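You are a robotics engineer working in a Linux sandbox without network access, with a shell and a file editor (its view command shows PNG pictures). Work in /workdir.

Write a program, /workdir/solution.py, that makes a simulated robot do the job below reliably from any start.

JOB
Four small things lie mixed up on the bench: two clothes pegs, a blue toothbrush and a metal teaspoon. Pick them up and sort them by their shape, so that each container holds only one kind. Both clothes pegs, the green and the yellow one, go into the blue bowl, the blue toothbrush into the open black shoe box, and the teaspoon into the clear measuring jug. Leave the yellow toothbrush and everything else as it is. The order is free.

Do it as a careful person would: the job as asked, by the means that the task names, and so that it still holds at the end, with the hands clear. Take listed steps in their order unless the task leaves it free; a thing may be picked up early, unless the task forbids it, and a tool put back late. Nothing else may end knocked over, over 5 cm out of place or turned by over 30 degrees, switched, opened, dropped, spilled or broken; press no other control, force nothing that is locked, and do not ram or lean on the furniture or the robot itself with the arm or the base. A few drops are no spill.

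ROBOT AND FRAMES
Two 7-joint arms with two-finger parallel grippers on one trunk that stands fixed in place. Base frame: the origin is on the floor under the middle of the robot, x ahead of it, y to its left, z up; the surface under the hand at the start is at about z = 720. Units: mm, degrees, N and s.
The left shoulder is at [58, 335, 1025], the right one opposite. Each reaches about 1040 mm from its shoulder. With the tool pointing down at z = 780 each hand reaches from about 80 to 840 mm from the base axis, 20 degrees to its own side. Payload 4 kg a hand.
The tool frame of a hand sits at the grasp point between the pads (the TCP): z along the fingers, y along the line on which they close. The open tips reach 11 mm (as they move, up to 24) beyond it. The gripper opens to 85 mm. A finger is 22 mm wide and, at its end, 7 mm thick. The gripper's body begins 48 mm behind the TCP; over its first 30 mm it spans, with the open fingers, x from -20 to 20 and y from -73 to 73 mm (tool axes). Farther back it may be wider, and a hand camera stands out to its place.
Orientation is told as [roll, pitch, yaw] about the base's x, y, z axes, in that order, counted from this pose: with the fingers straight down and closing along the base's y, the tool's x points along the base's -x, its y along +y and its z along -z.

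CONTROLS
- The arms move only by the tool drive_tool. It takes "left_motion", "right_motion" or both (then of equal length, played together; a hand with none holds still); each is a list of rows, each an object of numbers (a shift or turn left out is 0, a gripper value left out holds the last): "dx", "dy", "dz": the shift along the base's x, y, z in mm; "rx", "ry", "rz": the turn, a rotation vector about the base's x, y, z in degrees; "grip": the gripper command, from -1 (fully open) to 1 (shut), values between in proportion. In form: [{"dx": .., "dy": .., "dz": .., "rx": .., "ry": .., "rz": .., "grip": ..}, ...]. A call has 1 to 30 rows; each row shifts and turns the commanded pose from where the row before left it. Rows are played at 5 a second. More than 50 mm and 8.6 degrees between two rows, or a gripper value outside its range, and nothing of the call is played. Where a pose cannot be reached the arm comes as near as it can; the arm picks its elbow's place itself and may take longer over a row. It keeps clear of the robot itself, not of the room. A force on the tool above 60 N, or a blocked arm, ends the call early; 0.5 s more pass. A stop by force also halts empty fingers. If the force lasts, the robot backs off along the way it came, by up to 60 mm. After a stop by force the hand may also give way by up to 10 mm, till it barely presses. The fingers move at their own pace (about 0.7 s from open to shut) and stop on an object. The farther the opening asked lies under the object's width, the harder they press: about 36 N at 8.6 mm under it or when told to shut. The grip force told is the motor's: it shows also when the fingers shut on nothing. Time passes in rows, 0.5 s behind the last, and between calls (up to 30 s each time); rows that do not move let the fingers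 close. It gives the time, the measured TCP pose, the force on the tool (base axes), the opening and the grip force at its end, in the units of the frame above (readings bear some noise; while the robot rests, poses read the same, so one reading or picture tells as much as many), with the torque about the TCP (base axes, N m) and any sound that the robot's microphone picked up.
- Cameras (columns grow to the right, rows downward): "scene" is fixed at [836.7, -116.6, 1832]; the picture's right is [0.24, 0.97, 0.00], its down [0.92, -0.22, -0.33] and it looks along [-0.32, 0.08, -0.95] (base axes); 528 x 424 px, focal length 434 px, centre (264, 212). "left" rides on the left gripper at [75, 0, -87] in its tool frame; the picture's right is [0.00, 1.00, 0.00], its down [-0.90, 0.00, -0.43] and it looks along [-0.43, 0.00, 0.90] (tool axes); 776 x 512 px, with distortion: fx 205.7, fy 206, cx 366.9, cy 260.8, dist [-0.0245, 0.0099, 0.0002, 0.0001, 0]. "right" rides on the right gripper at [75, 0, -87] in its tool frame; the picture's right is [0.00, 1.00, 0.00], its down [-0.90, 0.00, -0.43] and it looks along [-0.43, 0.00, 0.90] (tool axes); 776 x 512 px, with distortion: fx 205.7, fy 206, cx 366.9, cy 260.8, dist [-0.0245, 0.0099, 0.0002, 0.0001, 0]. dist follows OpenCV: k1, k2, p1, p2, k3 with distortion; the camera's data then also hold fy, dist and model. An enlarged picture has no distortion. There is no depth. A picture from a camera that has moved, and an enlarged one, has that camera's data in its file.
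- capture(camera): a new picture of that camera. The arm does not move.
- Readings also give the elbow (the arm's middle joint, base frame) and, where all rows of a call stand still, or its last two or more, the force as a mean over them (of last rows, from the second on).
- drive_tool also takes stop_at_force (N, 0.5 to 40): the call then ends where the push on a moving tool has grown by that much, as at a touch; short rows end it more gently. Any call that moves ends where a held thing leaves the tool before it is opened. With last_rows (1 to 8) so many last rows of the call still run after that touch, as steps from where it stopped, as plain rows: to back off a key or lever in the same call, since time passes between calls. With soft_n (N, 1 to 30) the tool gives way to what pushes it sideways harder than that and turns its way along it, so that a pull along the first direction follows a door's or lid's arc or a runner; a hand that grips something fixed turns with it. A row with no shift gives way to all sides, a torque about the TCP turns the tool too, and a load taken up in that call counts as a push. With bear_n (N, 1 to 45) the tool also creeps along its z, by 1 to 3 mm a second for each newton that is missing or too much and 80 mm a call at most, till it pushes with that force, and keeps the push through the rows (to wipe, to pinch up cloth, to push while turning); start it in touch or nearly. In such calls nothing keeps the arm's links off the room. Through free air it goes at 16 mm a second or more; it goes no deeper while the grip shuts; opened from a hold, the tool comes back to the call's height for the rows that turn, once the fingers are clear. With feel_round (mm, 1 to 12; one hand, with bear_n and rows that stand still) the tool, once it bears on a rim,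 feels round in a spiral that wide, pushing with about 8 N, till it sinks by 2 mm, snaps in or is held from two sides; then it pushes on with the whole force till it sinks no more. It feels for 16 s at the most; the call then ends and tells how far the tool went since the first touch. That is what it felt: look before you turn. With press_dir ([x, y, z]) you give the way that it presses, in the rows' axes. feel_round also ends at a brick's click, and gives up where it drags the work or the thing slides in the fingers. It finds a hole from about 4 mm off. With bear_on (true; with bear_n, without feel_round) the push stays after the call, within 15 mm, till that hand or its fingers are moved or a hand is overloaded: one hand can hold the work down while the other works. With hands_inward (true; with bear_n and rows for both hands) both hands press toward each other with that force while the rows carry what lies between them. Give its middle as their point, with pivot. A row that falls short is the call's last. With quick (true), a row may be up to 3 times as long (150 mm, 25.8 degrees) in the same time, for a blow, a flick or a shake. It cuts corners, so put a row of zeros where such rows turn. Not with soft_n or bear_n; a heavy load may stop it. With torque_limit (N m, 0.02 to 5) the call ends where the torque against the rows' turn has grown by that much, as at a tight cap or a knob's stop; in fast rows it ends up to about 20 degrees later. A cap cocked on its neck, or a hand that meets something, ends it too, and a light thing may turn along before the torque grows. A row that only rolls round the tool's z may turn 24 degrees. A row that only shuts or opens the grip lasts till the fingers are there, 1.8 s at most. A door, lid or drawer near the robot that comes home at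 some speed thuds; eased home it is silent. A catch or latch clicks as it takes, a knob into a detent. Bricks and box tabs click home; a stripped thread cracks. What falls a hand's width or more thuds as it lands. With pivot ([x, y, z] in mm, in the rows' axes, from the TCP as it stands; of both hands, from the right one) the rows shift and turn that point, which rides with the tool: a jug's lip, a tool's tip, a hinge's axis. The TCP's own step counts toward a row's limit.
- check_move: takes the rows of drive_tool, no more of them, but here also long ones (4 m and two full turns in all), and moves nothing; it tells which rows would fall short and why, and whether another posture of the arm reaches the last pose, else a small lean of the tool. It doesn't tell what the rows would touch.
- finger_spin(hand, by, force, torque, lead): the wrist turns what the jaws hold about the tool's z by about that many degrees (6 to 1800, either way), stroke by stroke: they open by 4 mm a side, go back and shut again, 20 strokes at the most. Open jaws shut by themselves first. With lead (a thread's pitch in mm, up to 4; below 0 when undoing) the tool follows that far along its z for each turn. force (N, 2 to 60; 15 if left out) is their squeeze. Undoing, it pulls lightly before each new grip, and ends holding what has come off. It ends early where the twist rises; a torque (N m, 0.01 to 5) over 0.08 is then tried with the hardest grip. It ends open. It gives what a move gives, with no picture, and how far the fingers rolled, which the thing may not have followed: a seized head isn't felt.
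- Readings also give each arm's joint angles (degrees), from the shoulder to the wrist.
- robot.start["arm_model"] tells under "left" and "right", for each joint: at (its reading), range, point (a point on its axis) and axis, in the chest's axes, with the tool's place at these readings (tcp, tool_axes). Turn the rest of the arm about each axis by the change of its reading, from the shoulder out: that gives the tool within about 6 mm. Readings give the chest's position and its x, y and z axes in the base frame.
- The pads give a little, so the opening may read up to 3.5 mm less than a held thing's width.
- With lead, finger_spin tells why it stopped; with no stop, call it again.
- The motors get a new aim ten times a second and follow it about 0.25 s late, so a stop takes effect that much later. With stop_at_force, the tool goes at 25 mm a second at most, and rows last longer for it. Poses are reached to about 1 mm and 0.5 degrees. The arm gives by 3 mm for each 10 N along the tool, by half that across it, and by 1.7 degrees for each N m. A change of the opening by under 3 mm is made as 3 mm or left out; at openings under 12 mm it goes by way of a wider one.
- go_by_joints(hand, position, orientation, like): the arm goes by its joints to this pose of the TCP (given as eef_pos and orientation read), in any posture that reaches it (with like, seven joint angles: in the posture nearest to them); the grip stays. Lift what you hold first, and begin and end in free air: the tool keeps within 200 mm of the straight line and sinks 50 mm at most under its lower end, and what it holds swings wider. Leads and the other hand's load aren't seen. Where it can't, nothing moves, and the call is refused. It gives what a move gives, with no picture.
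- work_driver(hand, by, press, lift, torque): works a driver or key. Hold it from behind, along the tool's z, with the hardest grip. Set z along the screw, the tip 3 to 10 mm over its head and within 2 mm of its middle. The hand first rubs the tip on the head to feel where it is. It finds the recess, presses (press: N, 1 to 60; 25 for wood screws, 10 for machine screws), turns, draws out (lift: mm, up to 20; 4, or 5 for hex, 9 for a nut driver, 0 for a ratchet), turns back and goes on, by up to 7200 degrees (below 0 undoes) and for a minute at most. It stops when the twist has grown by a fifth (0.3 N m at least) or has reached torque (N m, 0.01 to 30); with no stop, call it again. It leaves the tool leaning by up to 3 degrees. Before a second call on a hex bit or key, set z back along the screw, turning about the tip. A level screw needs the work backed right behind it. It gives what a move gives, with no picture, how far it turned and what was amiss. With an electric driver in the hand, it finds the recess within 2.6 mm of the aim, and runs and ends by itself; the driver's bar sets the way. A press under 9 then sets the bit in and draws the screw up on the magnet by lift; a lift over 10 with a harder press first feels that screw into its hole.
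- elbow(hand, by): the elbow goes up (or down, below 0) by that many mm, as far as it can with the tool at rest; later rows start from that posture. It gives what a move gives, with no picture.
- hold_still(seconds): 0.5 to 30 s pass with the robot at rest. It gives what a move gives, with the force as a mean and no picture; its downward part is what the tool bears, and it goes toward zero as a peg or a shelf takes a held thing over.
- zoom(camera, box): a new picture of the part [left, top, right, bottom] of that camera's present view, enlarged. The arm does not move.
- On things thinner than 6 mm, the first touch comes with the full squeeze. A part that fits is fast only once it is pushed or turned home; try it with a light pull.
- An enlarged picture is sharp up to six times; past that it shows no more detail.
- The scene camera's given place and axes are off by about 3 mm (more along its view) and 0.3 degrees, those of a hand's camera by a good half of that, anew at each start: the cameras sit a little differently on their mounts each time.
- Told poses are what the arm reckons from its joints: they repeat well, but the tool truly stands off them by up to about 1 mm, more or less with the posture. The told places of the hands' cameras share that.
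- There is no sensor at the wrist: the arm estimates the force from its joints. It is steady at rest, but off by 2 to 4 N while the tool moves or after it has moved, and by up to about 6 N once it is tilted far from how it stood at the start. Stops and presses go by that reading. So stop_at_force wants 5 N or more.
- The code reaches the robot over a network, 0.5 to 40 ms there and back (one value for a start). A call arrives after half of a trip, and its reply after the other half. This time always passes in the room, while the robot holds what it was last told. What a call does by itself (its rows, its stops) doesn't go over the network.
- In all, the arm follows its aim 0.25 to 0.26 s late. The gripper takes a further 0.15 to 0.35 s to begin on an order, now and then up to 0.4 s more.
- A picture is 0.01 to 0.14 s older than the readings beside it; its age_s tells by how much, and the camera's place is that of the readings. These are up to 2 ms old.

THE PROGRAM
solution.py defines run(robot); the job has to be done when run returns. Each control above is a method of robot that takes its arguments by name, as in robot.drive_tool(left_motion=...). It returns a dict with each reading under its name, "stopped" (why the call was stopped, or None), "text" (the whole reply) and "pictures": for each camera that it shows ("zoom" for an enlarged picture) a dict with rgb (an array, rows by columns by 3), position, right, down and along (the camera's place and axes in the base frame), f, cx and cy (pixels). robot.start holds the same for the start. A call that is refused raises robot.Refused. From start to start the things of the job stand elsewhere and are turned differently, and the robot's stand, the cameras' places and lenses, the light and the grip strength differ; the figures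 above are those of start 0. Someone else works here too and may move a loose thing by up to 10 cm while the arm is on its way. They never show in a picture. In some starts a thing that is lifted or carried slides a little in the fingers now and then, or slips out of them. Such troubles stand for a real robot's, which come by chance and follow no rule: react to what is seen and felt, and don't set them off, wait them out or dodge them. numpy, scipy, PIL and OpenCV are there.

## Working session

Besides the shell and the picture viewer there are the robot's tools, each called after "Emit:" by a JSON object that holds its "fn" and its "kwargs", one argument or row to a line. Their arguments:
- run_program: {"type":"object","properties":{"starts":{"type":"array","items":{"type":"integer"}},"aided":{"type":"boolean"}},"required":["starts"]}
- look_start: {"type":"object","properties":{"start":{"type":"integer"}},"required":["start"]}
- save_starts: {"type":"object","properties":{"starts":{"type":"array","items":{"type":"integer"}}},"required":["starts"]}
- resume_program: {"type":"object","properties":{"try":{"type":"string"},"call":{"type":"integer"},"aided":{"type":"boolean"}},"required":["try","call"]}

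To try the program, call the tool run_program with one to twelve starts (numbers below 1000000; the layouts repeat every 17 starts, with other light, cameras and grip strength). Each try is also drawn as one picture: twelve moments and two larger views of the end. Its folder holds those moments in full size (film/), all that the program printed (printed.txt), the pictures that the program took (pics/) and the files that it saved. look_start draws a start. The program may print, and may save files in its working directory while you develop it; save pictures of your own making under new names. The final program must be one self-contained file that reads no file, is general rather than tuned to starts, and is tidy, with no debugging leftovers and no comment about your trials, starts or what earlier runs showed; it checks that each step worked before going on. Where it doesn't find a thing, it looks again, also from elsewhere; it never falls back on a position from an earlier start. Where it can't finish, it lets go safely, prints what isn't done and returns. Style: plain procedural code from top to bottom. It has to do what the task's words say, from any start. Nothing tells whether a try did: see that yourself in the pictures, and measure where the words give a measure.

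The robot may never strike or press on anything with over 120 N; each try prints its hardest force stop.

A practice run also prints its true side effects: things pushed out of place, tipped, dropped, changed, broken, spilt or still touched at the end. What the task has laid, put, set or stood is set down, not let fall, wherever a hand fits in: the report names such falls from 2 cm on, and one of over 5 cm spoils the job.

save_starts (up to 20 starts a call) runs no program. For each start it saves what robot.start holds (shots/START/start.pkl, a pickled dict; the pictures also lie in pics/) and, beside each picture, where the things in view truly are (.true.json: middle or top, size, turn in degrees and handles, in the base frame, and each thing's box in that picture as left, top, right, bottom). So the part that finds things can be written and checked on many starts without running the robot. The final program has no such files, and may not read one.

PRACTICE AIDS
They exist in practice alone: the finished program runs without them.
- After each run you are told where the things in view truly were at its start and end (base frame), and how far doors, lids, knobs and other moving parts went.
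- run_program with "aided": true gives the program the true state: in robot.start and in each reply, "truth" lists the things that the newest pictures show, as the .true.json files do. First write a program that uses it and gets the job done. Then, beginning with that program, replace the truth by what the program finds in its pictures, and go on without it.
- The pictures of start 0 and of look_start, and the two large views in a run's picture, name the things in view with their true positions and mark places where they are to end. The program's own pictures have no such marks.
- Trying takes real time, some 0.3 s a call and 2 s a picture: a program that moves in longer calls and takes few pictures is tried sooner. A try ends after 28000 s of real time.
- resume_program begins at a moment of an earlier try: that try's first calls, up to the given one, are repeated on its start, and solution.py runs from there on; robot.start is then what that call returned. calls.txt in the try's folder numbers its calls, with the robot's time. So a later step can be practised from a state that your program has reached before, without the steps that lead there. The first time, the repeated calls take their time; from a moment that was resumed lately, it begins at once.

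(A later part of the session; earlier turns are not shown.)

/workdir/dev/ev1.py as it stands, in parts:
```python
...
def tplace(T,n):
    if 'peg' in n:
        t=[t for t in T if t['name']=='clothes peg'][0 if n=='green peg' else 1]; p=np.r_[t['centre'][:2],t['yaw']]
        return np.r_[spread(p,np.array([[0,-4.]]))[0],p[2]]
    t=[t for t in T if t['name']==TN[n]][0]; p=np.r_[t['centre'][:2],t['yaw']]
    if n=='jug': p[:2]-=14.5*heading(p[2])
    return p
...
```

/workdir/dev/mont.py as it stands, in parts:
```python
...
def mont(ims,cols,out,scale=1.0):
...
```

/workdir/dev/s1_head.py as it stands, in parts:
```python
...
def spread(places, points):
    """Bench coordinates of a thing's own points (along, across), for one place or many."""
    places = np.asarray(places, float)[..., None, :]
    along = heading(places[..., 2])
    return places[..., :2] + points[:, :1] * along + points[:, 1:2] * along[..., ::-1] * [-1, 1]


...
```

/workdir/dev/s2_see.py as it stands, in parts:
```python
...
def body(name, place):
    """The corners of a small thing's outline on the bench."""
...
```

View /workdir/dev/a.png

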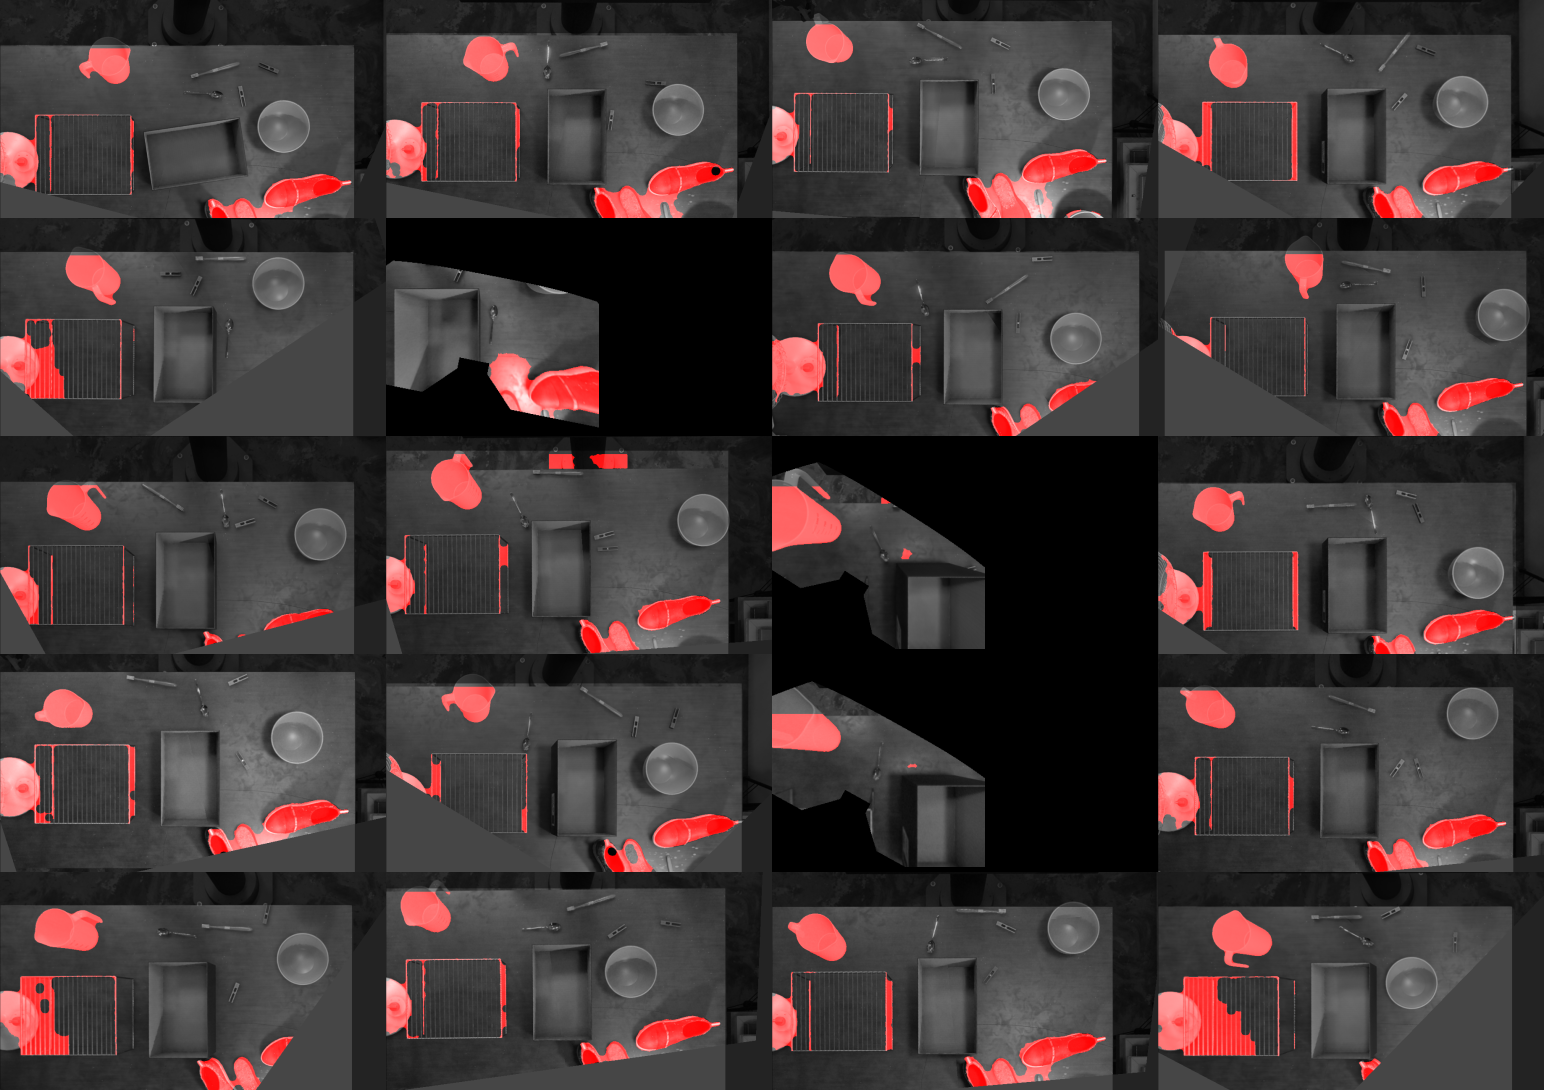

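```bash
cd /workdir && ls dev && cat dev/s1_head.py && cat dev/s2_see.py
```

```text
a.png
b.png
c.png
e1.py
e2.py
e3.py
ev1.py
ev2.py
ev3.py
exp_core.py
mont.py
p0.py
p1.py
s1_head.py
s2_see.py
sheet.py
sheet0.png
sheet1.png
sheet2.png
util.py
"""Sort two clothes pegs, a toothbrush and a teaspoon into the bowl, the shoe box and the jug.

Units are mm, degrees and N, in the base frame. A place is (x, y, heading) on the bench.
"""
import itertools

import cv2
import numpy as np
from scipy import ndimage
from scipy.spatial.transform import Rotation

BENCH = 720.0
AREA_LOW, AREA_HIGH = np.array([180.0, -720.0]), np.array([960.0, 660.0])
UP = np.array([0.0, 0.0, 1.0])
TOOL_DOWN = np.diag([-1.0, 1.0, -1.0])
SIDE = {'left': 1, 'right': -1}
SHOULDER = {'left': np.array([58.0, 335.0]), 'right': np.array([58.0, -335.0])}
LENS = np.array([75.0, 0.0, -87.0])

GOAL = {'green peg': 'bowl', 'yellow peg': 'bowl', 'toothbrush': 'box', 'teaspoon': 'jug'}
LENGTH = {'green peg': 72.0, 'yellow peg': 72.0, 'toothbrush': 179.0, 'teaspoon': 140.0}
WIDTH = {'green peg': 17.0, 'yellow peg': 17.0, 'toothbrush': 14.0, 'teaspoon': 9.0}

RIM = {'bowl': 84.0, 'box': 116.0, 'jug': 145.0}
BOX_HALF = np.array([155.5, 95.5])
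# Outer radius of the round containers at some heights over the bench.
PROFILE = {'bowl': np.array([[4, 47], [12, 55], [20, 61], [30, 67], [45, 74], [60, 79], [84, 85.0]]),
           'jug': np.array([[4, 50], [145, 60.0]])}
WALL = {'bowl': 5.0, 'box': 4.0, 'jug': 3.0}


def heading(degrees):
    return np.stack([np.cos(np.radians(degrees)), np.sin(np.radians(degrees))], -1)


def bearing(vector):
    return np.degrees(np.arctan2(vector[1], vector[0]))


def spread(places, points):
    """Bench coordinates of a thing's own points (along, across), for one place or many."""
    places = np.asarray(places, float)[..., None, :]
    along = heading(places[..., 2])
    return places[..., :2] + points[:, :1] * along + points[:, 1:2] * along[..., ::-1] * [-1, 1]


def lattice(*axes):
    return np.stack(np.meshgrid(*axes, indexing='ij'), -1).astype(float)


def disc(radius):
    size = 2 * int(round(radius)) + 1
    return cv2.getStructuringElement(cv2.MORPH_ELLIPSE, (size, size))


# ---------------------------------------------------------------- seeing

def project(picture, points):
    offset = points - picture['position']
    depth = np.maximum(offset @ picture['along'], 1e-3)
    x, y = offset @ picture['right'] / depth, offset @ picture['down'] / depth
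    if 'dist' in picture:
        k1, k2, p1, p2, k3 = picture['dist']
        r = x * x + y * y
        x, y = x * k + 2 * p1 * x * y + p2 * (r + 2 * x * x), y * k + p1 * (r + 2 * y * y) + 2 * p2 * x * y
    return np.stack([picture['cx'] + picture['f'] * x, picture['cy'] + picture.get('fy', picture['f']) * y], -1)


def behind_fingers(rays, opening):
    """Which rays of a hand camera (tool axes) end on its own gripper."""
    depth = np.maximum(rays[..., 2], 1e-3)
    ahead, aside = -rays[..., 0] / depth, abs(rays[..., 1]) / depth
    fingers = (ahead > 0.52) & (aside < (opening / 2 + 17) / 95 + np.maximum(0, ahead - 0.65))
    gap = aside < (opening / 2 - 3) / 115
    return (fingers & ~gap) | (ahead > 1.0)


def top_view(pictures, low, high, step, tone=0.0, grip=None):
    """Lay one camera's pictures onto the bench's plane.

    The layers are log brightness and the log ratios of green to red and to blue, each less the
    bench's own tone. grip is the tool's axes and opening, for a hand's camera.
    """
    cells = lattice(np.arange(low[0], high[0], step), np.arange(low[1], high[1], step), [BENCH])[:, :, 0]
    rgb, seen = np.full(cells.shape, 80, np.float32), np.zeros(cells.shape[:2], bool)
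    for picture in pictures:
        pixels = np.clip(project(picture, cells), -9, 9999).astype(np.float32)
        inside = ((pixels > -0.6) & (pixels < np.array(picture['rgb'].shape[1::-1]) - 0.4)).all(-1) & ~seen
        smooth = cv2.GaussianBlur(picture['rgb'].astype(np.float32), (0, 0), 0.6)
        rgb[inside] = cv2.remap(smooth, pixels, None, cv2.INTER_LINEAR, borderMode=cv2.BORDER_REPLICATE)[inside]
        seen |= inside
    eye = pictures[0]['position']
    if grip is not None:
        seen &= ~behind_fingers((cells - eye) @ grip[0], grip[1])
    red, green, blue = np.moveaxis(np.log(rgb + 6), -1, 0)
    layers = np.stack([(red + green + blue) / 3, green - red, green - blue], -1) - np.float32(tone)
    layers[~seen] = 0
    return {'eye': eye, 'low': np.asarray(low, float), 'step': step, 'seen': seen, 'cells': cells[..., :2],
            'layers': layers, 'light': layers[..., 0], 'green': layers[..., 1], 'yellow': layers[..., 2]}


def bench_tone(picture, grip):
    """The bench's colour as this camera shows it: the commonest one in front of the robot."""
    view = top_view([picture], (330, -450), (620, 450), 4.0, grip=grip)
    colours = view['layers'][view['seen']]
    tone = np.median(colours, 0)
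    for _ in range(3):
        apart = np.linalg.norm((colours - tone) * [0.2, 1, 1], axis=1)
        tone = np.median(colours[apart <= np.percentile(apart, 60)], 0)
    return tone


def bench_bounds(view):
    """The corners of the part of the view that has the bench's colour."""
    wood = view['seen'] & (abs(blurred(view, view['yellow'], 3)) < 0.1) & (blurred(view, view['green'], 3) < 0.09)
    labels, _ = ndimage.label(cv2.morphologyEx(wood.astype(np.uint8), cv2.MORPH_OPEN, disc(9 / view['step'])))
    large = np.bincount(labels.ravel()) * view['step'] ** 2 > 15000
    points = view['cells'][large[labels] & (labels > 0)]
    if not len(points):
        return AREA_LOW, AREA_HIGH
    return np.percentile(points, 0.05, axis=0), np.maximum(np.percentile(points, 99.95, axis=0), [AREA_HIGH[0], 0])


def over_bench(view, bounds, margin):
    return ((view['cells'] > bounds[0] - margin) & (view['cells'] < bounds[1] + margin)).all(-1)


def to_bench(view, xy, height):
    """Where a point at this height over the bench appears in the view."""
    eye = view['eye']
    return eye[:2] + (xy - eye[:2]) * (eye[2] - BENCH) / (eye[2] - BENCH - height)


def from_bench(view, xy, height):
    eye = view['eye']
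    return eye[:2] + (xy - eye[:2]) * (eye[2] - BENCH - height) / (eye[2] - BENCH)


def blurred(view, layer, sigma):
    """A smoothed layer, NaN where the view shows nothing."""
    weight = cv2.GaussianBlur(view['seen'].astype(np.float32), (0, 0), sigma / view['step'])
    total = cv2.GaussianBlur((layer * view['seen']).astype(np.float32), (0, 0), sigma / view['step'])
    return np.where(view['seen'], total / np.maximum(weight, 1e-3), np.nan)


def sample(view, layer, xy):
    index = np.moveaxis((xy - view['low']) / view['step'], -1, 0)
    return ndimage.map_coordinates(layer, index, order=1, cval=np.nan)


def mean_seen(values, least):
    """Mean of the values that were seen; it shrinks where under that share of them were."""
    return np.nansum(values, -1) / np.maximum(np.isfinite(values).sum(-1), least * values.shape[-1])


def climb(score, place, steps):
    """Improve a place by trying its neighbours, at each (mm, degrees) step in turn."""
    for shift, turn in steps:
        near = np.arange(-2, 3)
        trials = place + lattice(near * shift, near * shift, near * turn if turn else [0]).reshape(-1, 3)
        place = trials[np.argmax(score(trials))]
    return place


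def paint(view, name):
    """Mask of the colour that this thing has."""
    light, green, yellow = view['light'], view['green'], view['yellow']
    if name == 'green peg':
        return (green > 0.36) & (yellow > 0.14) & (yellow < green + 0.25)
    if name == 'yellow peg':
        return (yellow > 0.52) & (light > -0.1) & (green > -0.2) & (green < 0.3)
    return (green > 0.26) & (yellow < -0.13)


def coloured(view):
    return paint(view, 'green peg') | paint(view, 'yellow peg') | paint(view, 'toothbrush')


def outline(view, name, places):
    """Points and outward normals of a container's outline in the view; of the box, its rim."""
    if name == 'box':
        shares = np.linspace(-0.92, 0.92, 14)
        normals = np.repeat([[1.0, 0], [-1, 0], [0, 1], [0, -1]], len(shares), 0)
        rim = (normals + np.tile(shares, 4)[:, None] * abs(normals[:, ::-1])) * (BOX_HALF - 1.5)
        return to_bench(view, spread(places, rim), RIM[name]), spread(places * [0, 0, 1], normals)
    normals = heading(np.arange(0, 360, 7.5))
    rings = np.stack([to_bench(view, places[..., None, :2] + radius * normals, height)
                      for height, radius in PROFILE[name][[0, len(PROFILE[name]) // 2, -1]]])
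    outermost = np.argmax((rings * normals).sum(-1), 0)
    return np.take_along_axis(rings, outermost[None, ..., None], 0)[0], normals


def silhouette(view, name, place, margin):
    """Mask of what a container covers in the view."""
    points = outline(view, name, place)[0]
    if name == 'box':
        corners = spread(place, lattice([-1, 1], [-1, 1]).reshape(-1, 2) * BOX_HALF)
        points = np.r_[corners, to_bench(view, corners, RIM[name])]
    hull = cv2.convexHull(points.astype(np.float32))[:, 0]
    return cv2.dilate(fill(view, hull), disc(margin / view['step'])) > 0


def find_container(view, name, near=None, reach=np.inf):
    """The place at which a container's outline fits its colour's edge best, or None."""
    if name == 'box':
        layer = np.clip(view['yellow'], 0, 0.3) / 0.3
    elif name == 'bowl':
        layer = np.clip(view['green'] - view['yellow'] - 0.3, 0, 0.6) / 0.6
    else:
        layer = np.where(coloured(view), 0, np.clip(view['green'], -0.1, 0.25)) / 0.15

    def scorer(gap):
        smooth = blurred(view, layer, gap * 0.6)

        def score(places):
            points, normals = outline(view, name, places)
            drop = sample(view, smooth, points - gap * normals) - sample(view, smooth, points + gap * normals)
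            return mean_seen(np.tanh(2 * drop), 0.55)
        return score

    spots = lattice(np.arange(AREA_LOW[0], AREA_HIGH[0], 12), np.arange(AREA_LOW[1], AREA_HIGH[1], 12)).reshape(-1, 2)
    if near is not None:
        spots = near[:2] + lattice(np.arange(-20, 21), np.arange(-20, 21)).reshape(-1, 2) * 12
        spots = spots[np.linalg.norm(spots - near[:2], axis=1) <= reach]
    spots = spots[~(sample(view, blurred(view, layer, 15), to_bench(view, spots, RIM[name])) < 0.4)]
    if not len(spots):
        return None
    turn = 1.0 if name == 'box' else 0.0
    angles = np.arange(0, 180, 9) if name == 'box' else [0]
    coarse, fine = scorer(14), scorer(4)
    starts = np.concatenate([np.c_[spots, np.full(len(spots), angle)] for angle in angles])
    scores = np.concatenate([coarse(part) for part in np.array_split(starts, len(angles))])
    fits = []
    while len(fits) < 5 and len(starts):
        start = starts[np.argmax(scores)]
        place = climb(coarse, start, [(4, 2.5 * turn)])
        fits.append(climb(fine, place, [(3, 1.2 * turn), (1.2, 0.5 * turn), (0.5, 0.2 * turn)]))
        others = np.linalg.norm(starts[:, :2] - start[:2], axis=1) > 30
        starts, scores = starts[others], scores[others]
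    scores = fine(np.array(fits))
    NOTE[name] = np.sort(scores)[::-1].round(2), np.array(fits)[np.argsort(-scores)]
    return fits[np.argmax(scores)] if scores.max() > 0.45 else None


def find_painted(view, name, allowed):
    """A peg or the toothbrush: the best long patch of its colour. The toothbrush heads for its bristles."""
    step = view['step']
    raw = (paint(view, name) & allowed).astype(np.uint8)
    labels, count = ndimage.label(cv2.morphologyEx(raw, cv2.MORPH_CLOSE, disc(6 / step)))
    brink = ~ndimage.binary_erosion(view['seen'], iterations=3)
    best = None
    for label in 1 + np.flatnonzero(np.bincount(labels.ravel(), minlength=count + 1)[1:] * step ** 2 > 150):
        patch = labels == label
        if brink[patch].any() or name == 'yellow peg' and np.percentile(view['yellow'][patch], 70) < 0.62:
            continue
        points = from_bench(view, view['cells'][patch], 6)
        middle = points.mean(0)
        axes = np.linalg.svd(points - middle, full_matrices=False)[2]
        own = (points - middle) @ axes.T
        (first, near), (last, far) = np.percentile(own, [0.2, 99.8], axis=0)
        share = (last - first + step) / LENGTH[name]
        if not 0.25 < share < 1.25 or not 4 < far - near < 36:
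            continue
        if -first > last:
            axes, first, last = -axes, -last, -first
        along = first + LENGTH[name] / 2 if name == 'toothbrush' and share > 0.75 else (first + last) / 2
        found = {'place': np.r_[middle + along * axes[0], bearing(axes[0])], 'whole': share > 0.78,
                 'fit': min(share, 1 / share)}
        if best is None or found['fit'] > best['fit']:
            best = found
    return best


def find_spoon(view, allowed):
    """The teaspoon, heading for its scoop: a spoon's shape that differs from its surroundings."""
    step = view['step']
    shrink = max(1, int(round(4 / step)))
    small = np.clip(view['layers'][::shrink, ::shrink] * [60, 200, 200] + 128, 0, 255).astype(np.uint8)
    ground = cv2.medianBlur(np.ascontiguousarray(small), 2 * int(34 / (shrink * step)) + 1).astype(np.float32)
    ground = (cv2.resize(ground, view['seen'].shape[::-1]) - 128) / [60, 200, 200]
    apart = cv2.GaussianBlur(view['layers'], (0, 0), 0.8 / step) - ground
    odd = np.tanh((np.linalg.norm(apart / [0.6, 0.13, 0.2], axis=-1)) ** 2)
    odd[cv2.dilate(coloured(view).astype(np.uint8), disc(4 / step)) > 0] = 0
    odd = blurred(view, odd, 1.5)
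    glitter = blurred(view, abs(blurred(view, view['light'], 1) - blurred(view, view['light'], 4)), 2)

    stem = np.c_[np.linspace(-66, 18, 15), np.zeros(15)]
    flank = np.c_[np.zeros(15), np.linspace(8.5, 6.5, 15)]
    around = heading(np.linspace(-140, 140, 18))
    scoop = [47, 0] + np.r_[around * [19, 11], around[::2] * [10, 6]]
    beyond = np.r_[[47, 0] + around * [28, 19], [[-75, 0], [-78, 0], [-81, 0]]]

    def score(places):
        def value(layer, points, height, unseen):
            return np.nan_to_num(sample(view, layer, to_bench(view, spread(places, points), height)), nan=unseen)
        rise = np.interp(stem[:, :1], [-70, 18], [1, 13])
        sides = np.maximum(value(odd, stem + flank, rise, 1), value(odd, stem - flank, rise, 1))
        handle = (value(odd, stem, rise, 0) - sides).mean(-1)
        bowl = value(odd, scoop, 10, 0).mean(-1) - 1.4 * value(odd, beyond, 10, 0.7).mean(-1)
        shine = np.minimum(value(glitter, scoop, 10, 0).mean(-1) / 0.12, 1)
        return np.sqrt(np.maximum(handle, 0) * np.maximum(bowl, 0)) * shine

    blobs = np.nan_to_num(blurred(view, np.nan_to_num(odd), 8) - blurred(view, np.nan_to_num(odd), 24))
    peaks = (blobs == ndimage.maximum_filter(blobs, int(14 / step))) & (blobs > 0.08) & allowed
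    spots = from_bench(view, view['cells'][peaks][np.argsort(-blobs[peaks])[:80]], 10)
    if not len(spots):
        return None
    angles = np.arange(0, 360, 3.0)
    starts = np.array([np.c_[spot - 47 * heading(angles), angles] for spot in spots])
    scores = score(starts)
    starts = starts[np.arange(len(spots)), scores.argmax(1)][np.argsort(-scores.max(1))[:8]]
    fits = np.array([climb(score, start, [(2.5, 2), (1.5, 1), (0.6, 0.5)]) for start in starts])
    scores = score(fits)
    NOTE['teaspoon'] = np.sort(scores)[::-1].round(2), fits[np.argsort(-scores)]
    if scores.max() < 0.3:
        return None
    return {'place': fits[np.argmax(scores)], 'whole': scores.max() > 0.42, 'fit': scores.max()}


def find_thing(view, name, containers, allowed):
    """Look for a small thing where that mask allows, but not in the container that has its colour."""
    alike = {'toothbrush': 'bowl', 'teaspoon': 'jug'}.get(name)
    if alike in containers:
        allowed = allowed & ~silhouette(view, alike, containers[alike], 3)
    return find_spoon(view, allowed) if name == 'teaspoon' else find_painted(view, name, allowed)


def body(name, place):
    """The corners of a small thing's outline on the bench."""
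    half = np.array([LENGTH[name], WIDTH[name]]) / 2
    corners = np.array([[-1, -1], [-1, 1], [1, 1], [1, -1]]) * half
    if name == 'teaspoon':
        corners = np.array([[-70, -5], [-70, 5], [22, 5], [38, 14], [58, 14], [70, 5],
                            [70, -5], [58, -14], [38, -14], [22, -5]])
    return spread(place, corners)


def fill(grid, polygon):
    mask = np.zeros(grid['cells'].shape[:2], np.uint8)
    cv2.fillPoly(mask, [((polygon - grid['low']) / grid['step'])[:, ::-1].round().astype(np.int32)], 1)
    return mask


def clutter(view, bounds, containers, things):
    """1 where the view shows something grey on the bench (the rack, shoes, the jug), 0 where not, else NaN."""
    step = view['step']
    known = coloured(view).astype(np.uint8)
    for name, thing in things.items():
        known |= fill(view, to_bench(view, body(name, thing['place']), 7))
    known = cv2.dilate(known, disc(9 / step)) > 0
    for name in set(containers) - {'jug'}:
        known |= silhouette(view, name, containers[name], 8)
    grey = (blurred(view, view['green'], 1) > 0.115) & ~known & over_bench(view, bounds, -12)
    labels, _ = ndimage.label(grey)
    grey &= (np.bincount(labels.ravel()) * step ** 2 > 120)[labels]
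    grey = cv2.morphologyEx(grey.astype(np.uint8), cv2.MORPH_CLOSE, disc(14 / step))
    return np.where(view['seen'], grey, np.nan)
```

```bash
cd /workdir && cat dev/exp_core.py dev/e3.py dev/ev3.py dev/ev1.py dev/p0.py dev/util.py
```

```text
import numpy as np, cv2
from scipy.spatial.transform import Rotation
DOWN=np.diag([-1.,1,-1]); SIDE={'left':1,'right':-1}; S={}
def attitude(yaw,lean=(0,0)):
    return Rotation.from_rotvec([-lean[1],lean[0],0],degrees=True).as_matrix()@Rotation.from_euler('z',yaw,degrees=True).as_matrix()@DOWN
def pose(h):
    s=S['r']; return np.array(s[h+'_eef_pos']), Rotation.from_euler('xyz',s[h+'_orientation'],degrees=True).as_matrix()@DOWN
def split(h,p,R,j7=0):
    up=-R[:,2]; lean=up[:2]/max(np.hypot(*up[:2]),1e-9)*np.degrees(np.arccos(np.clip(up[2],-1,1)))
    Z=attitude(0,lean)@DOWN; Z=Z.T@R@DOWN; yaw=np.degrees(np.arctan2(Z[1,0],Z[0,0]))
    w=p+310*up; mid=np.degrees(np.arctan2(w[1]-335*SIDE[h],w[0]-58))+SIDE[h]*(168-j7)
    return np.r_[p,mid+(yaw-mid+180)%360-180,lean]
def rows_to(h,p,R,step=40,start=None):
    a=split(h,*pose(h),S['r'][h+'_joint angles'][6]); b=split(h,np.array(p,float),R)
    n=int(max(1,np.ceil(np.linalg.norm((b-a)[:3])/step),np.ceil(np.linalg.norm((b-a)[3:])/8)))
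    rows=[]; 
    for i in range(n):
        u,v=a+(b-a)*i/n,a+(b-a)*(i+1)/n
        rv=Rotation.from_matrix(attitude(v[3],v[4:])@attitude(u[3],u[4:]).T).as_rotvec(degrees=True)
        rows.append(dict(zip(['dx','dy','dz','rx','ry','rz'],map(float,np.r_[(v-u)[:3],rv]))))
    return rows
def show(h,tag=''):
    s=S['r']; print(tag,'t',s['t'],s[h+'_eef_pos'],s[h+'_orientation'],'F',s[h+'_contact_force'],'w',s[h+'_gripper_width'],s[h+'_finger_force'],'J',s[h+'_joint angles'],s['stopped'] or '',[ (k,v) for k,v in s.items() if 'sound' in k or 'hear' in k] or '')
def drive(h,rows,**kw):
    for i in range(0,len(rows),30):
        S['r']=S['robot'].drive_tool(**{h+'_motion':rows[i:i+30]},**kw)
        if S['r']['stopped']: break
def move(h,p,R,w=None,step=40,tag='',**kw):
    rows=rows_to(h,p,R,step)
    if w is not None: rows[0]['grip']=1-w/42.5
    drive(h,rows,**kw); show(h,tag)
def grip(h,w):
    drive(h,[{'grip':1-w/42.5}]); show(h,'grip')
def proj(c,P):
    d=np.asarray(P,float)-c['position']; z=d@c['along']
    return np.stack([c['cx']+c['f']*(d@c['right'])/z, c['cy']+c['f']*(d@c['down'])/z],-1)
def truth(name,r=None):
    r=r or S['robot'].capture(camera='scene')
    return [t for t in r['truth'] if t['name']==name]
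def zoomat(cam,P,r):
    c=S['robot'].capture(camera=cam)['pictures'][cam]
    u=proj(c,P); H,W=c['rgb'].shape[:2]
    return S['robot'].zoom(camera=cam,box=[int(max(0,u[0]-r)),int(max(0,u[1]-r)),int(min(W,u[0]+r)),int(min(H,u[1]+r))])
def d2(a): return np.array([np.cos(np.radians(a)),np.sin(np.radians(a))])
import pickle
def run(robot):
    S['robot']=robot; S['r']=robot.start; out={}
    PARK={'left':([300,430,1130],attitude(65)),'right':([300,-430,1130],attitude(-65))}
    global show
    show=lambda *a:None
    for h in PARK: move(h,*PARK[h],w=0)
    r=robot.capture(camera='scene'); T=r['truth']; out['scene_full']=r['pictures']['scene']; out['truth']=T
    out['scene']=[robot.zoom(camera='scene',box=[a,b,a+264,b+212])['pictures']['zoom'] for a in (0,264) for b in (0,212)]
    out['close']=[]
    for h,names in (('left',['clothes peg','spare toothbrush','rinsing bowl']),('right',['teaspoon','shoe box','measuring jug'])):
        for t in [t for n in names for t in T if t['name']==n]:
            c=np.array(t['centre']); small=t['size'][2]<30
            yaw=np.degrees(np.arctan2(c[1]-335*SIDE[h],c[0]-58))+SIDE[h]*45
            R=attitude(yaw)
            move(h,np.r_[c[:2]-(75 if small else 30)*R[:2,0],920 if small else 1020],R)
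            r=robot.capture(camera=h); w=r['pictures'][h]; pics=[w]
            if small:
                u=proj(w,c+np.array([[a,b,0] for a in(-115,115) for b in (-115,115)])@R.T)
                lo,hi=np.maximum(u.min(0),0),np.minimum(u.max(0),[776,512])
                pics.insert(0,robot.zoom(camera=h,box=[int(lo[0]),int(lo[1]),int(hi[0]),int(hi[1])])['pictures']['zoom'])
            out['close'].append(dict(name=t['name'],hand=h,pics=pics,truth=r['truth'],pose=pose(h),want=t))
        move(h,*PARK[h])
    pickle.dump(out,open('data.pkl','wb'))
from ev1 import *
ims=[]
for i,(d,dr) in enumerate(zip(D,dirs)):
    tone=tones(dr); T=d['truth']; 
    v=top_view(d['scene'],AREA_LOW,AREA_HIGH,1.5,tone['scene']); C={n:find_container(v,n) for n in RIM}; B=bench_bounds(v); s=sec('bowl')
    th={n:find_thing(v,n,C,over_bench(v,B,10)) for n in GOAL}
    s+=' '.join('%s %.0f %.2f'%(n[:3],np.linalg.norm(f['place'][:2]-tplace(T,n)[:2]),f['fit']) if f else n+' NONE' for n,f in th.items())+sec('teaspoon')
    cl=clutter(v,B,C,{n:f for n,f in th.items() if f})
    im=np.clip(np.exp(v['light'])*70,0,255).astype(np.uint8); im=np.dstack([im,im,np.where(cl>0,255,im)]).astype(np.uint8); im[~over_bench(v,B,0)]//=2
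    ims.append(cv2.resize(im,None,fx=.42,fy=.42,interpolation=cv2.INTER_AREA))
    s+=' | '
    for k,n in ((0,'green peg'),(1,'yellow peg'),(2,'toothbrush'),(4,'teaspoon')):
        c=d['close'][k]; q=tplace(T,n); vv=top_view(c['pics'][:1],q[:2]-170,q[:2]+170,0.8,tone[c['hand']],(c['pose'][1],0))
        f=find_thing(vv,n,C,over_bench(vv,B,25)); s+='%s %.0f %.2f '%(n[:3],np.linalg.norm(f['place'][:2]-q[:2]),f['fit']) if f else n+' NONE '
    s+=sec('teaspoon')
    vv=top_view(c['pics'][1:],q[:2]-380,q[:2]+380,2.,tone[c['hand']],(c['pose'][1],0))
    if i in (4,8,11):
        cl=clutter(vv,B,C,{n:f for n,f in th.items() if f}); im=np.clip(np.exp(vv['light'])*70*vv['seen'],0,255).astype(np.uint8); im=np.dstack([im,im,np.where(cl>0,255,im)]).astype(np.uint8)
        ims.append(cv2.resize(im,None,fx=.56,fy=.56,interpolation=cv2.INTER_AREA))
    print(i,B[0].round(),B[1].round(),s)
mont(ims,4,'a.png')
import sys,time
NOTE={}
exec(open('s1_head.py').read()); exec(open('s2_see.py').read())
from p0 import data,loadpic,mont,glob
D=data(); dirs=sorted(glob.glob('/workdir/runs/00[56]*/'))
TN={'bowl':'rinsing bowl','box':'shoe box','jug':'measuring jug','teaspoon':'teaspoon','toothbrush':'spare toothbrush'}
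def tplace(T,n):
    if 'peg' in n:
        t=[t for t in T if t['name']=='clothes peg'][0 if n=='green peg' else 1]; p=np.r_[t['centre'][:2],t['yaw']]
        return np.r_[spread(p,np.array([[0,-4.]]))[0],p[2]]
    t=[t for t in T if t['name']==TN[n]][0]; p=np.r_[t['centre'][:2],t['yaw']]
    if n=='jug': p[:2]-=14.5*heading(p[2])
    return p
def err(p,q,mod=180):
    if p is None: return 'NONE'
    d=p[:2]-q[:2]; u=heading(q[2]); return '%4.1f %4.1f %4.1f'%(d@u,d[1]*u[0]-d[0]*u[1],(p[2]-q[2]+mod/2)%mod-mod/2 if mod else 0)
def sec(n):
    s,f=NOTE[n]; o=[a for a,b in zip(s,f) if np.linalg.norm(b[:2]-f[0][:2])>30]; return '[%.2f %.2f]'%(s[0],o[0] if o else 0)
def tones(dr):
    return {c:bench_tone(loadpic(dr+'pics/000_%s.png'%c),None if c=='scene' else (TOOL_DOWN,85)) for c in ('scene','left','right')}
if __name__=='__main__':
  for i,(d,dr) in enumerate(zip(D,dirs)):
    tone=tones(dr); T=d['truth']; t0=time.time()
    if sys.argv[1]=='scene':
        v=top_view(d['scene'],AREA_LOW,AREA_HIGH,1.5,tone['scene']); C={}; s=''
        for n in RIM:
            C[n]=find_container(v,n); s+=f"{n} {err(C[n],tplace(T,n),180 if n=='box' else 0)} {sec(n)} | "
        for n in GOAL:
            f=find_thing(v,n,C); s+=f"{n[:5]} {err(f and f['place'],tplace(T,n),180 if 'peg' in n else 360)} {f['fit'] if f else 0:.2f} | "
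        print(i,s,sec('teaspoon'),'%.1fs'%(time.time()-t0))
    else:
        s=''; names=iter(['green peg','yellow peg','toothbrush','bowl','teaspoon','box','jug']); C={n:tplace(T,n) for n in RIM}
        for c in d['close']:
            n=next(names); q=tplace(T,n); g=(c['pose'][1],0)
            if n in RIM:
                v=top_view(c['pics'][-1:],q[:2]-380,q[:2]+380,2.,tone[c['hand']],g)
                p=find_container(v,n,q+[20,-30,0],150); s+=f"{n} {err(p,q,180 if n=='box' else 0)} {sec(n)} | "
            else:
                v=top_view(c['pics'][:1],q[:2]-170,q[:2]+170,0.8,tone[c['hand']],g)
                f=find_thing(v,n,C); s+=f"{n[:5]} {err(f and f['place'],q,180 if 'peg' in n else 360)} {f['fit'] if f else 0:.2f} | "
        print(i,s,sec('teaspoon'),'%.1fs'%(time.time()-t0))
from util import *
def data(): return [pickle.load(open(f,'rb')) for f in sorted(glob.glob('/workdir/runs/00[56]*/data.pkl'))]
def top(pics,z,x0,x1,y0,y1,res):
    X,Y=np.meshgrid(np.arange(x0,x1,res),np.arange(y0,y1,res),indexing='ij')
    P=np.stack([X,Y,np.full(X.shape,z)],-1); out=np.zeros(X.shape+(3,),np.float32); ok=np.zeros(X.shape,bool)
    for c in pics:
        uv=proj(c,P).astype(np.float32); H,W=c['rgb'].shape[:2]
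        m=(uv[...,0]>-.6)&(uv[...,0]<W-.4)&(uv[...,1]>-.6)&(uv[...,1]<H-.4)&~ok
        out[m]=cv2.remap(c['rgb'],uv[...,0],uv[...,1],cv2.INTER_LINEAR,borderMode=cv2.BORDER_REPLICATE)[m]; ok|=m
    return out,ok
if __name__=='__main__':
    D=data(); ims=[]
    for i in (0,4,8,10,12,13):
        im,ok=top(D[i]['scene'],720,200,950,-720,620,2.)
        L=np.log(cv2.GaussianBlur(im,(0,0),0.8)+6); ref=np.median(L[50:250,150:550].reshape(-1,3),0); print(np.exp(ref)-6)
        L-=ref; rg=L[...,0]-L[...,1]; gb=L[...,1]-L[...,2]
        ims+= [im[...,::-1].astype(np.uint8),np.clip(128-rg*400,0,255).astype(np.uint8),np.clip(128+gb*200,0,255).astype(np.uint8)]
    mont(ims,3,'a.png',0.8)
import json,cv2,numpy as np,pickle,glob
from mont import mont
def loadpic(f):
    c=json.load(open(f.replace('.png','.json')))
    c={k:(np.array(v,float) if isinstance(v,list) else v) for k,v in c.items()}
    c['rgb']=cv2.imread(f)[:,:,::-1].copy(); return c
def proj(c,P):
    d=np.asarray(P,float)-c['position']; z=d@c['along']
    x=(d@c['right'])/z; y=(d@c['down'])/z
    if 'dist' in c:
        k1,k2,p1,p2,k3=c['dist']; r=x*x+y*y; k=1+k1*r+k2*r*r+k3*r**3
        x,y=x*k+2*p1*x*y+p2*(r+2*x*x), y*k+p1*(r+2*y*y)+2*p2*x*y
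    return np.stack([c['cx']+c['f']*x,c['cy']+c.get('fy',c['f'])*y],-1)
def plane(c,o,a,b,ra,rb,s,grid=10):
    A,B=np.meshgrid(np.arange(ra[0],ra[1],1/s),np.arange(rb[0],rb[1],1/s))
    uv=proj(c,np.array(o)+A[...,None]*np.array(a)+B[...,None]*np.array(b)).astype(np.float32)
    im=cv2.remap(c['rgb'][:,:,::-1],uv[...,0],uv[...,1],cv2.INTER_CUBIC)
    if grid:
        im=(255*(im/255.)**0.6).astype(np.uint8); ov=im.copy()
        for x in range(ra[0],ra[1],grid):
            cv2.line(ov,(int((x-ra[0])*s),0),(int((x-ra[0])*s),5000),(0,255,255) if x%50==0 else (255,255,255),1)
            if x%(2*grid)==0: cv2.putText(im,str(x),(int((x-ra[0])*s),12),0,0.35,(0,0,255)); cv2.putText(ov,str(x),(int((x-ra[0])*s),12),0,0.35,(0,0,255))
        for y in range(rb[0],rb[1],grid):
            cv2.line(ov,(0,int((y-rb[0])*s)),(5000,int((y-rb[0])*s)),(0,255,255) if y%50==0 else (255,255,255),1)
            if y%(2*grid)==0: cv2.putText(im,str(y),(0,int((y-rb[0])*s)),0,0.35,(0,0,255)); cv2.putText(ov,str(y),(0,int((y-rb[0])*s)),0,0.35,(0,0,255))
        im=cv2.addWeighted(im,0.75,ov,0.25,0)
    return im
def ray(c,u):
    p=np.array([[u]],float)
    K=np.array([[c['f'],0,c['cx']],[0,c.get('fy',c['f']),c['cy']],[0,0,1]])
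    x,y=cv2.undistortPoints(p,K,c.get('dist',np.zeros(5)))[0,0]
    d=c['along']+x*c['right']+y*c['down']; return d/np.linalg.norm(d)
def tri(*obs):
    A=np.zeros((3,3)); b=np.zeros(3)
    for c,u in obs:
        d=ray(c,u); M=np.eye(3)-np.outer(d,d); A+=M; b+=M@c['position']
    return np.linalg.solve(A,b).round()
def onplane(c,u,z):
    d=ray(c,u); return (c['position']+d*(z-c['position'][2])/d[2]).round(1)
```

View /workdir/start0/pics/000_scene.png

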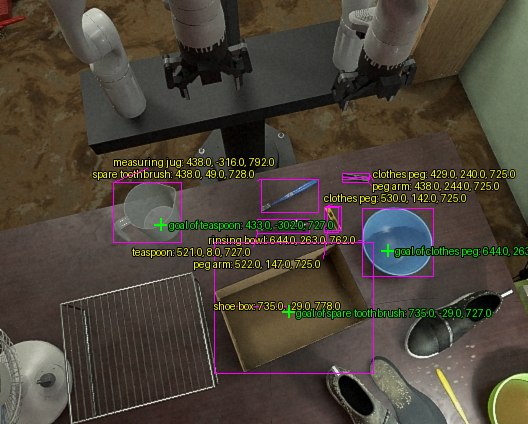

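```bash
cd /workdir/dev && cat > lay.py <<'E'
from ev1 import *
ims=[]
for i,d in enumerate(D):
    T=d['truth']; im=np.full((400,700,3),255,np.uint8)
    def P(p): return np.stack([(700-p[...,1])/2,(950-p[...,0])/2],-1).round().astype(np.int32)
    for t in T:
        if t['size'][0]>700: continue
        c=np.r_[t['centre'][:2],t.get('yaw',0)]; h=np.array(t['size'][:2])/2
        col={'clothes peg':(0,160,0),'teaspoon':(0,0,255),'spare toothbrush':(255,0,0)}.get(t['name'],(90,90,90))
        if t['name'] in('rinsing bowl',): cv2.circle(im,tuple(map(int,P(c[:2]))),42,col,2); continue
        if t['name']=='measuring jug': cv2.circle(im,tuple(map(int,P(tplace(T,'jug')[:2]))),30,col,2)
        if t['name']=='teaspoon': cv2.fillPoly(im,[P(body('teaspoon',c))],col); continue
        cv2.polylines(im,[P(spread(c,np.array([[-1,-1],[-1,1],[1,1],[1,-1]])*h))],True,col,2)
    cv2.putText(im,str(i),(10,30),0,1,(0,0,0),2); cv2.rectangle(im,(0,0),(699,399),(0,0,0))
    ims.append(cv2.resize(im,None,fx=.6,fy=.6,interpolation=cv2.INTER_AREA))
mont(ims,4,'a.png')
print(sorted({t['name'] for d in D for t in d['truth']}))
E
python3 lay.py
```

```text
Traceback (most recent call last):
  File "/workdir/dev/lay.py", line 7, in <module>
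    if t['size'][0]>700: continue
       ~^^^^^^^^
KeyError: 'size'
```

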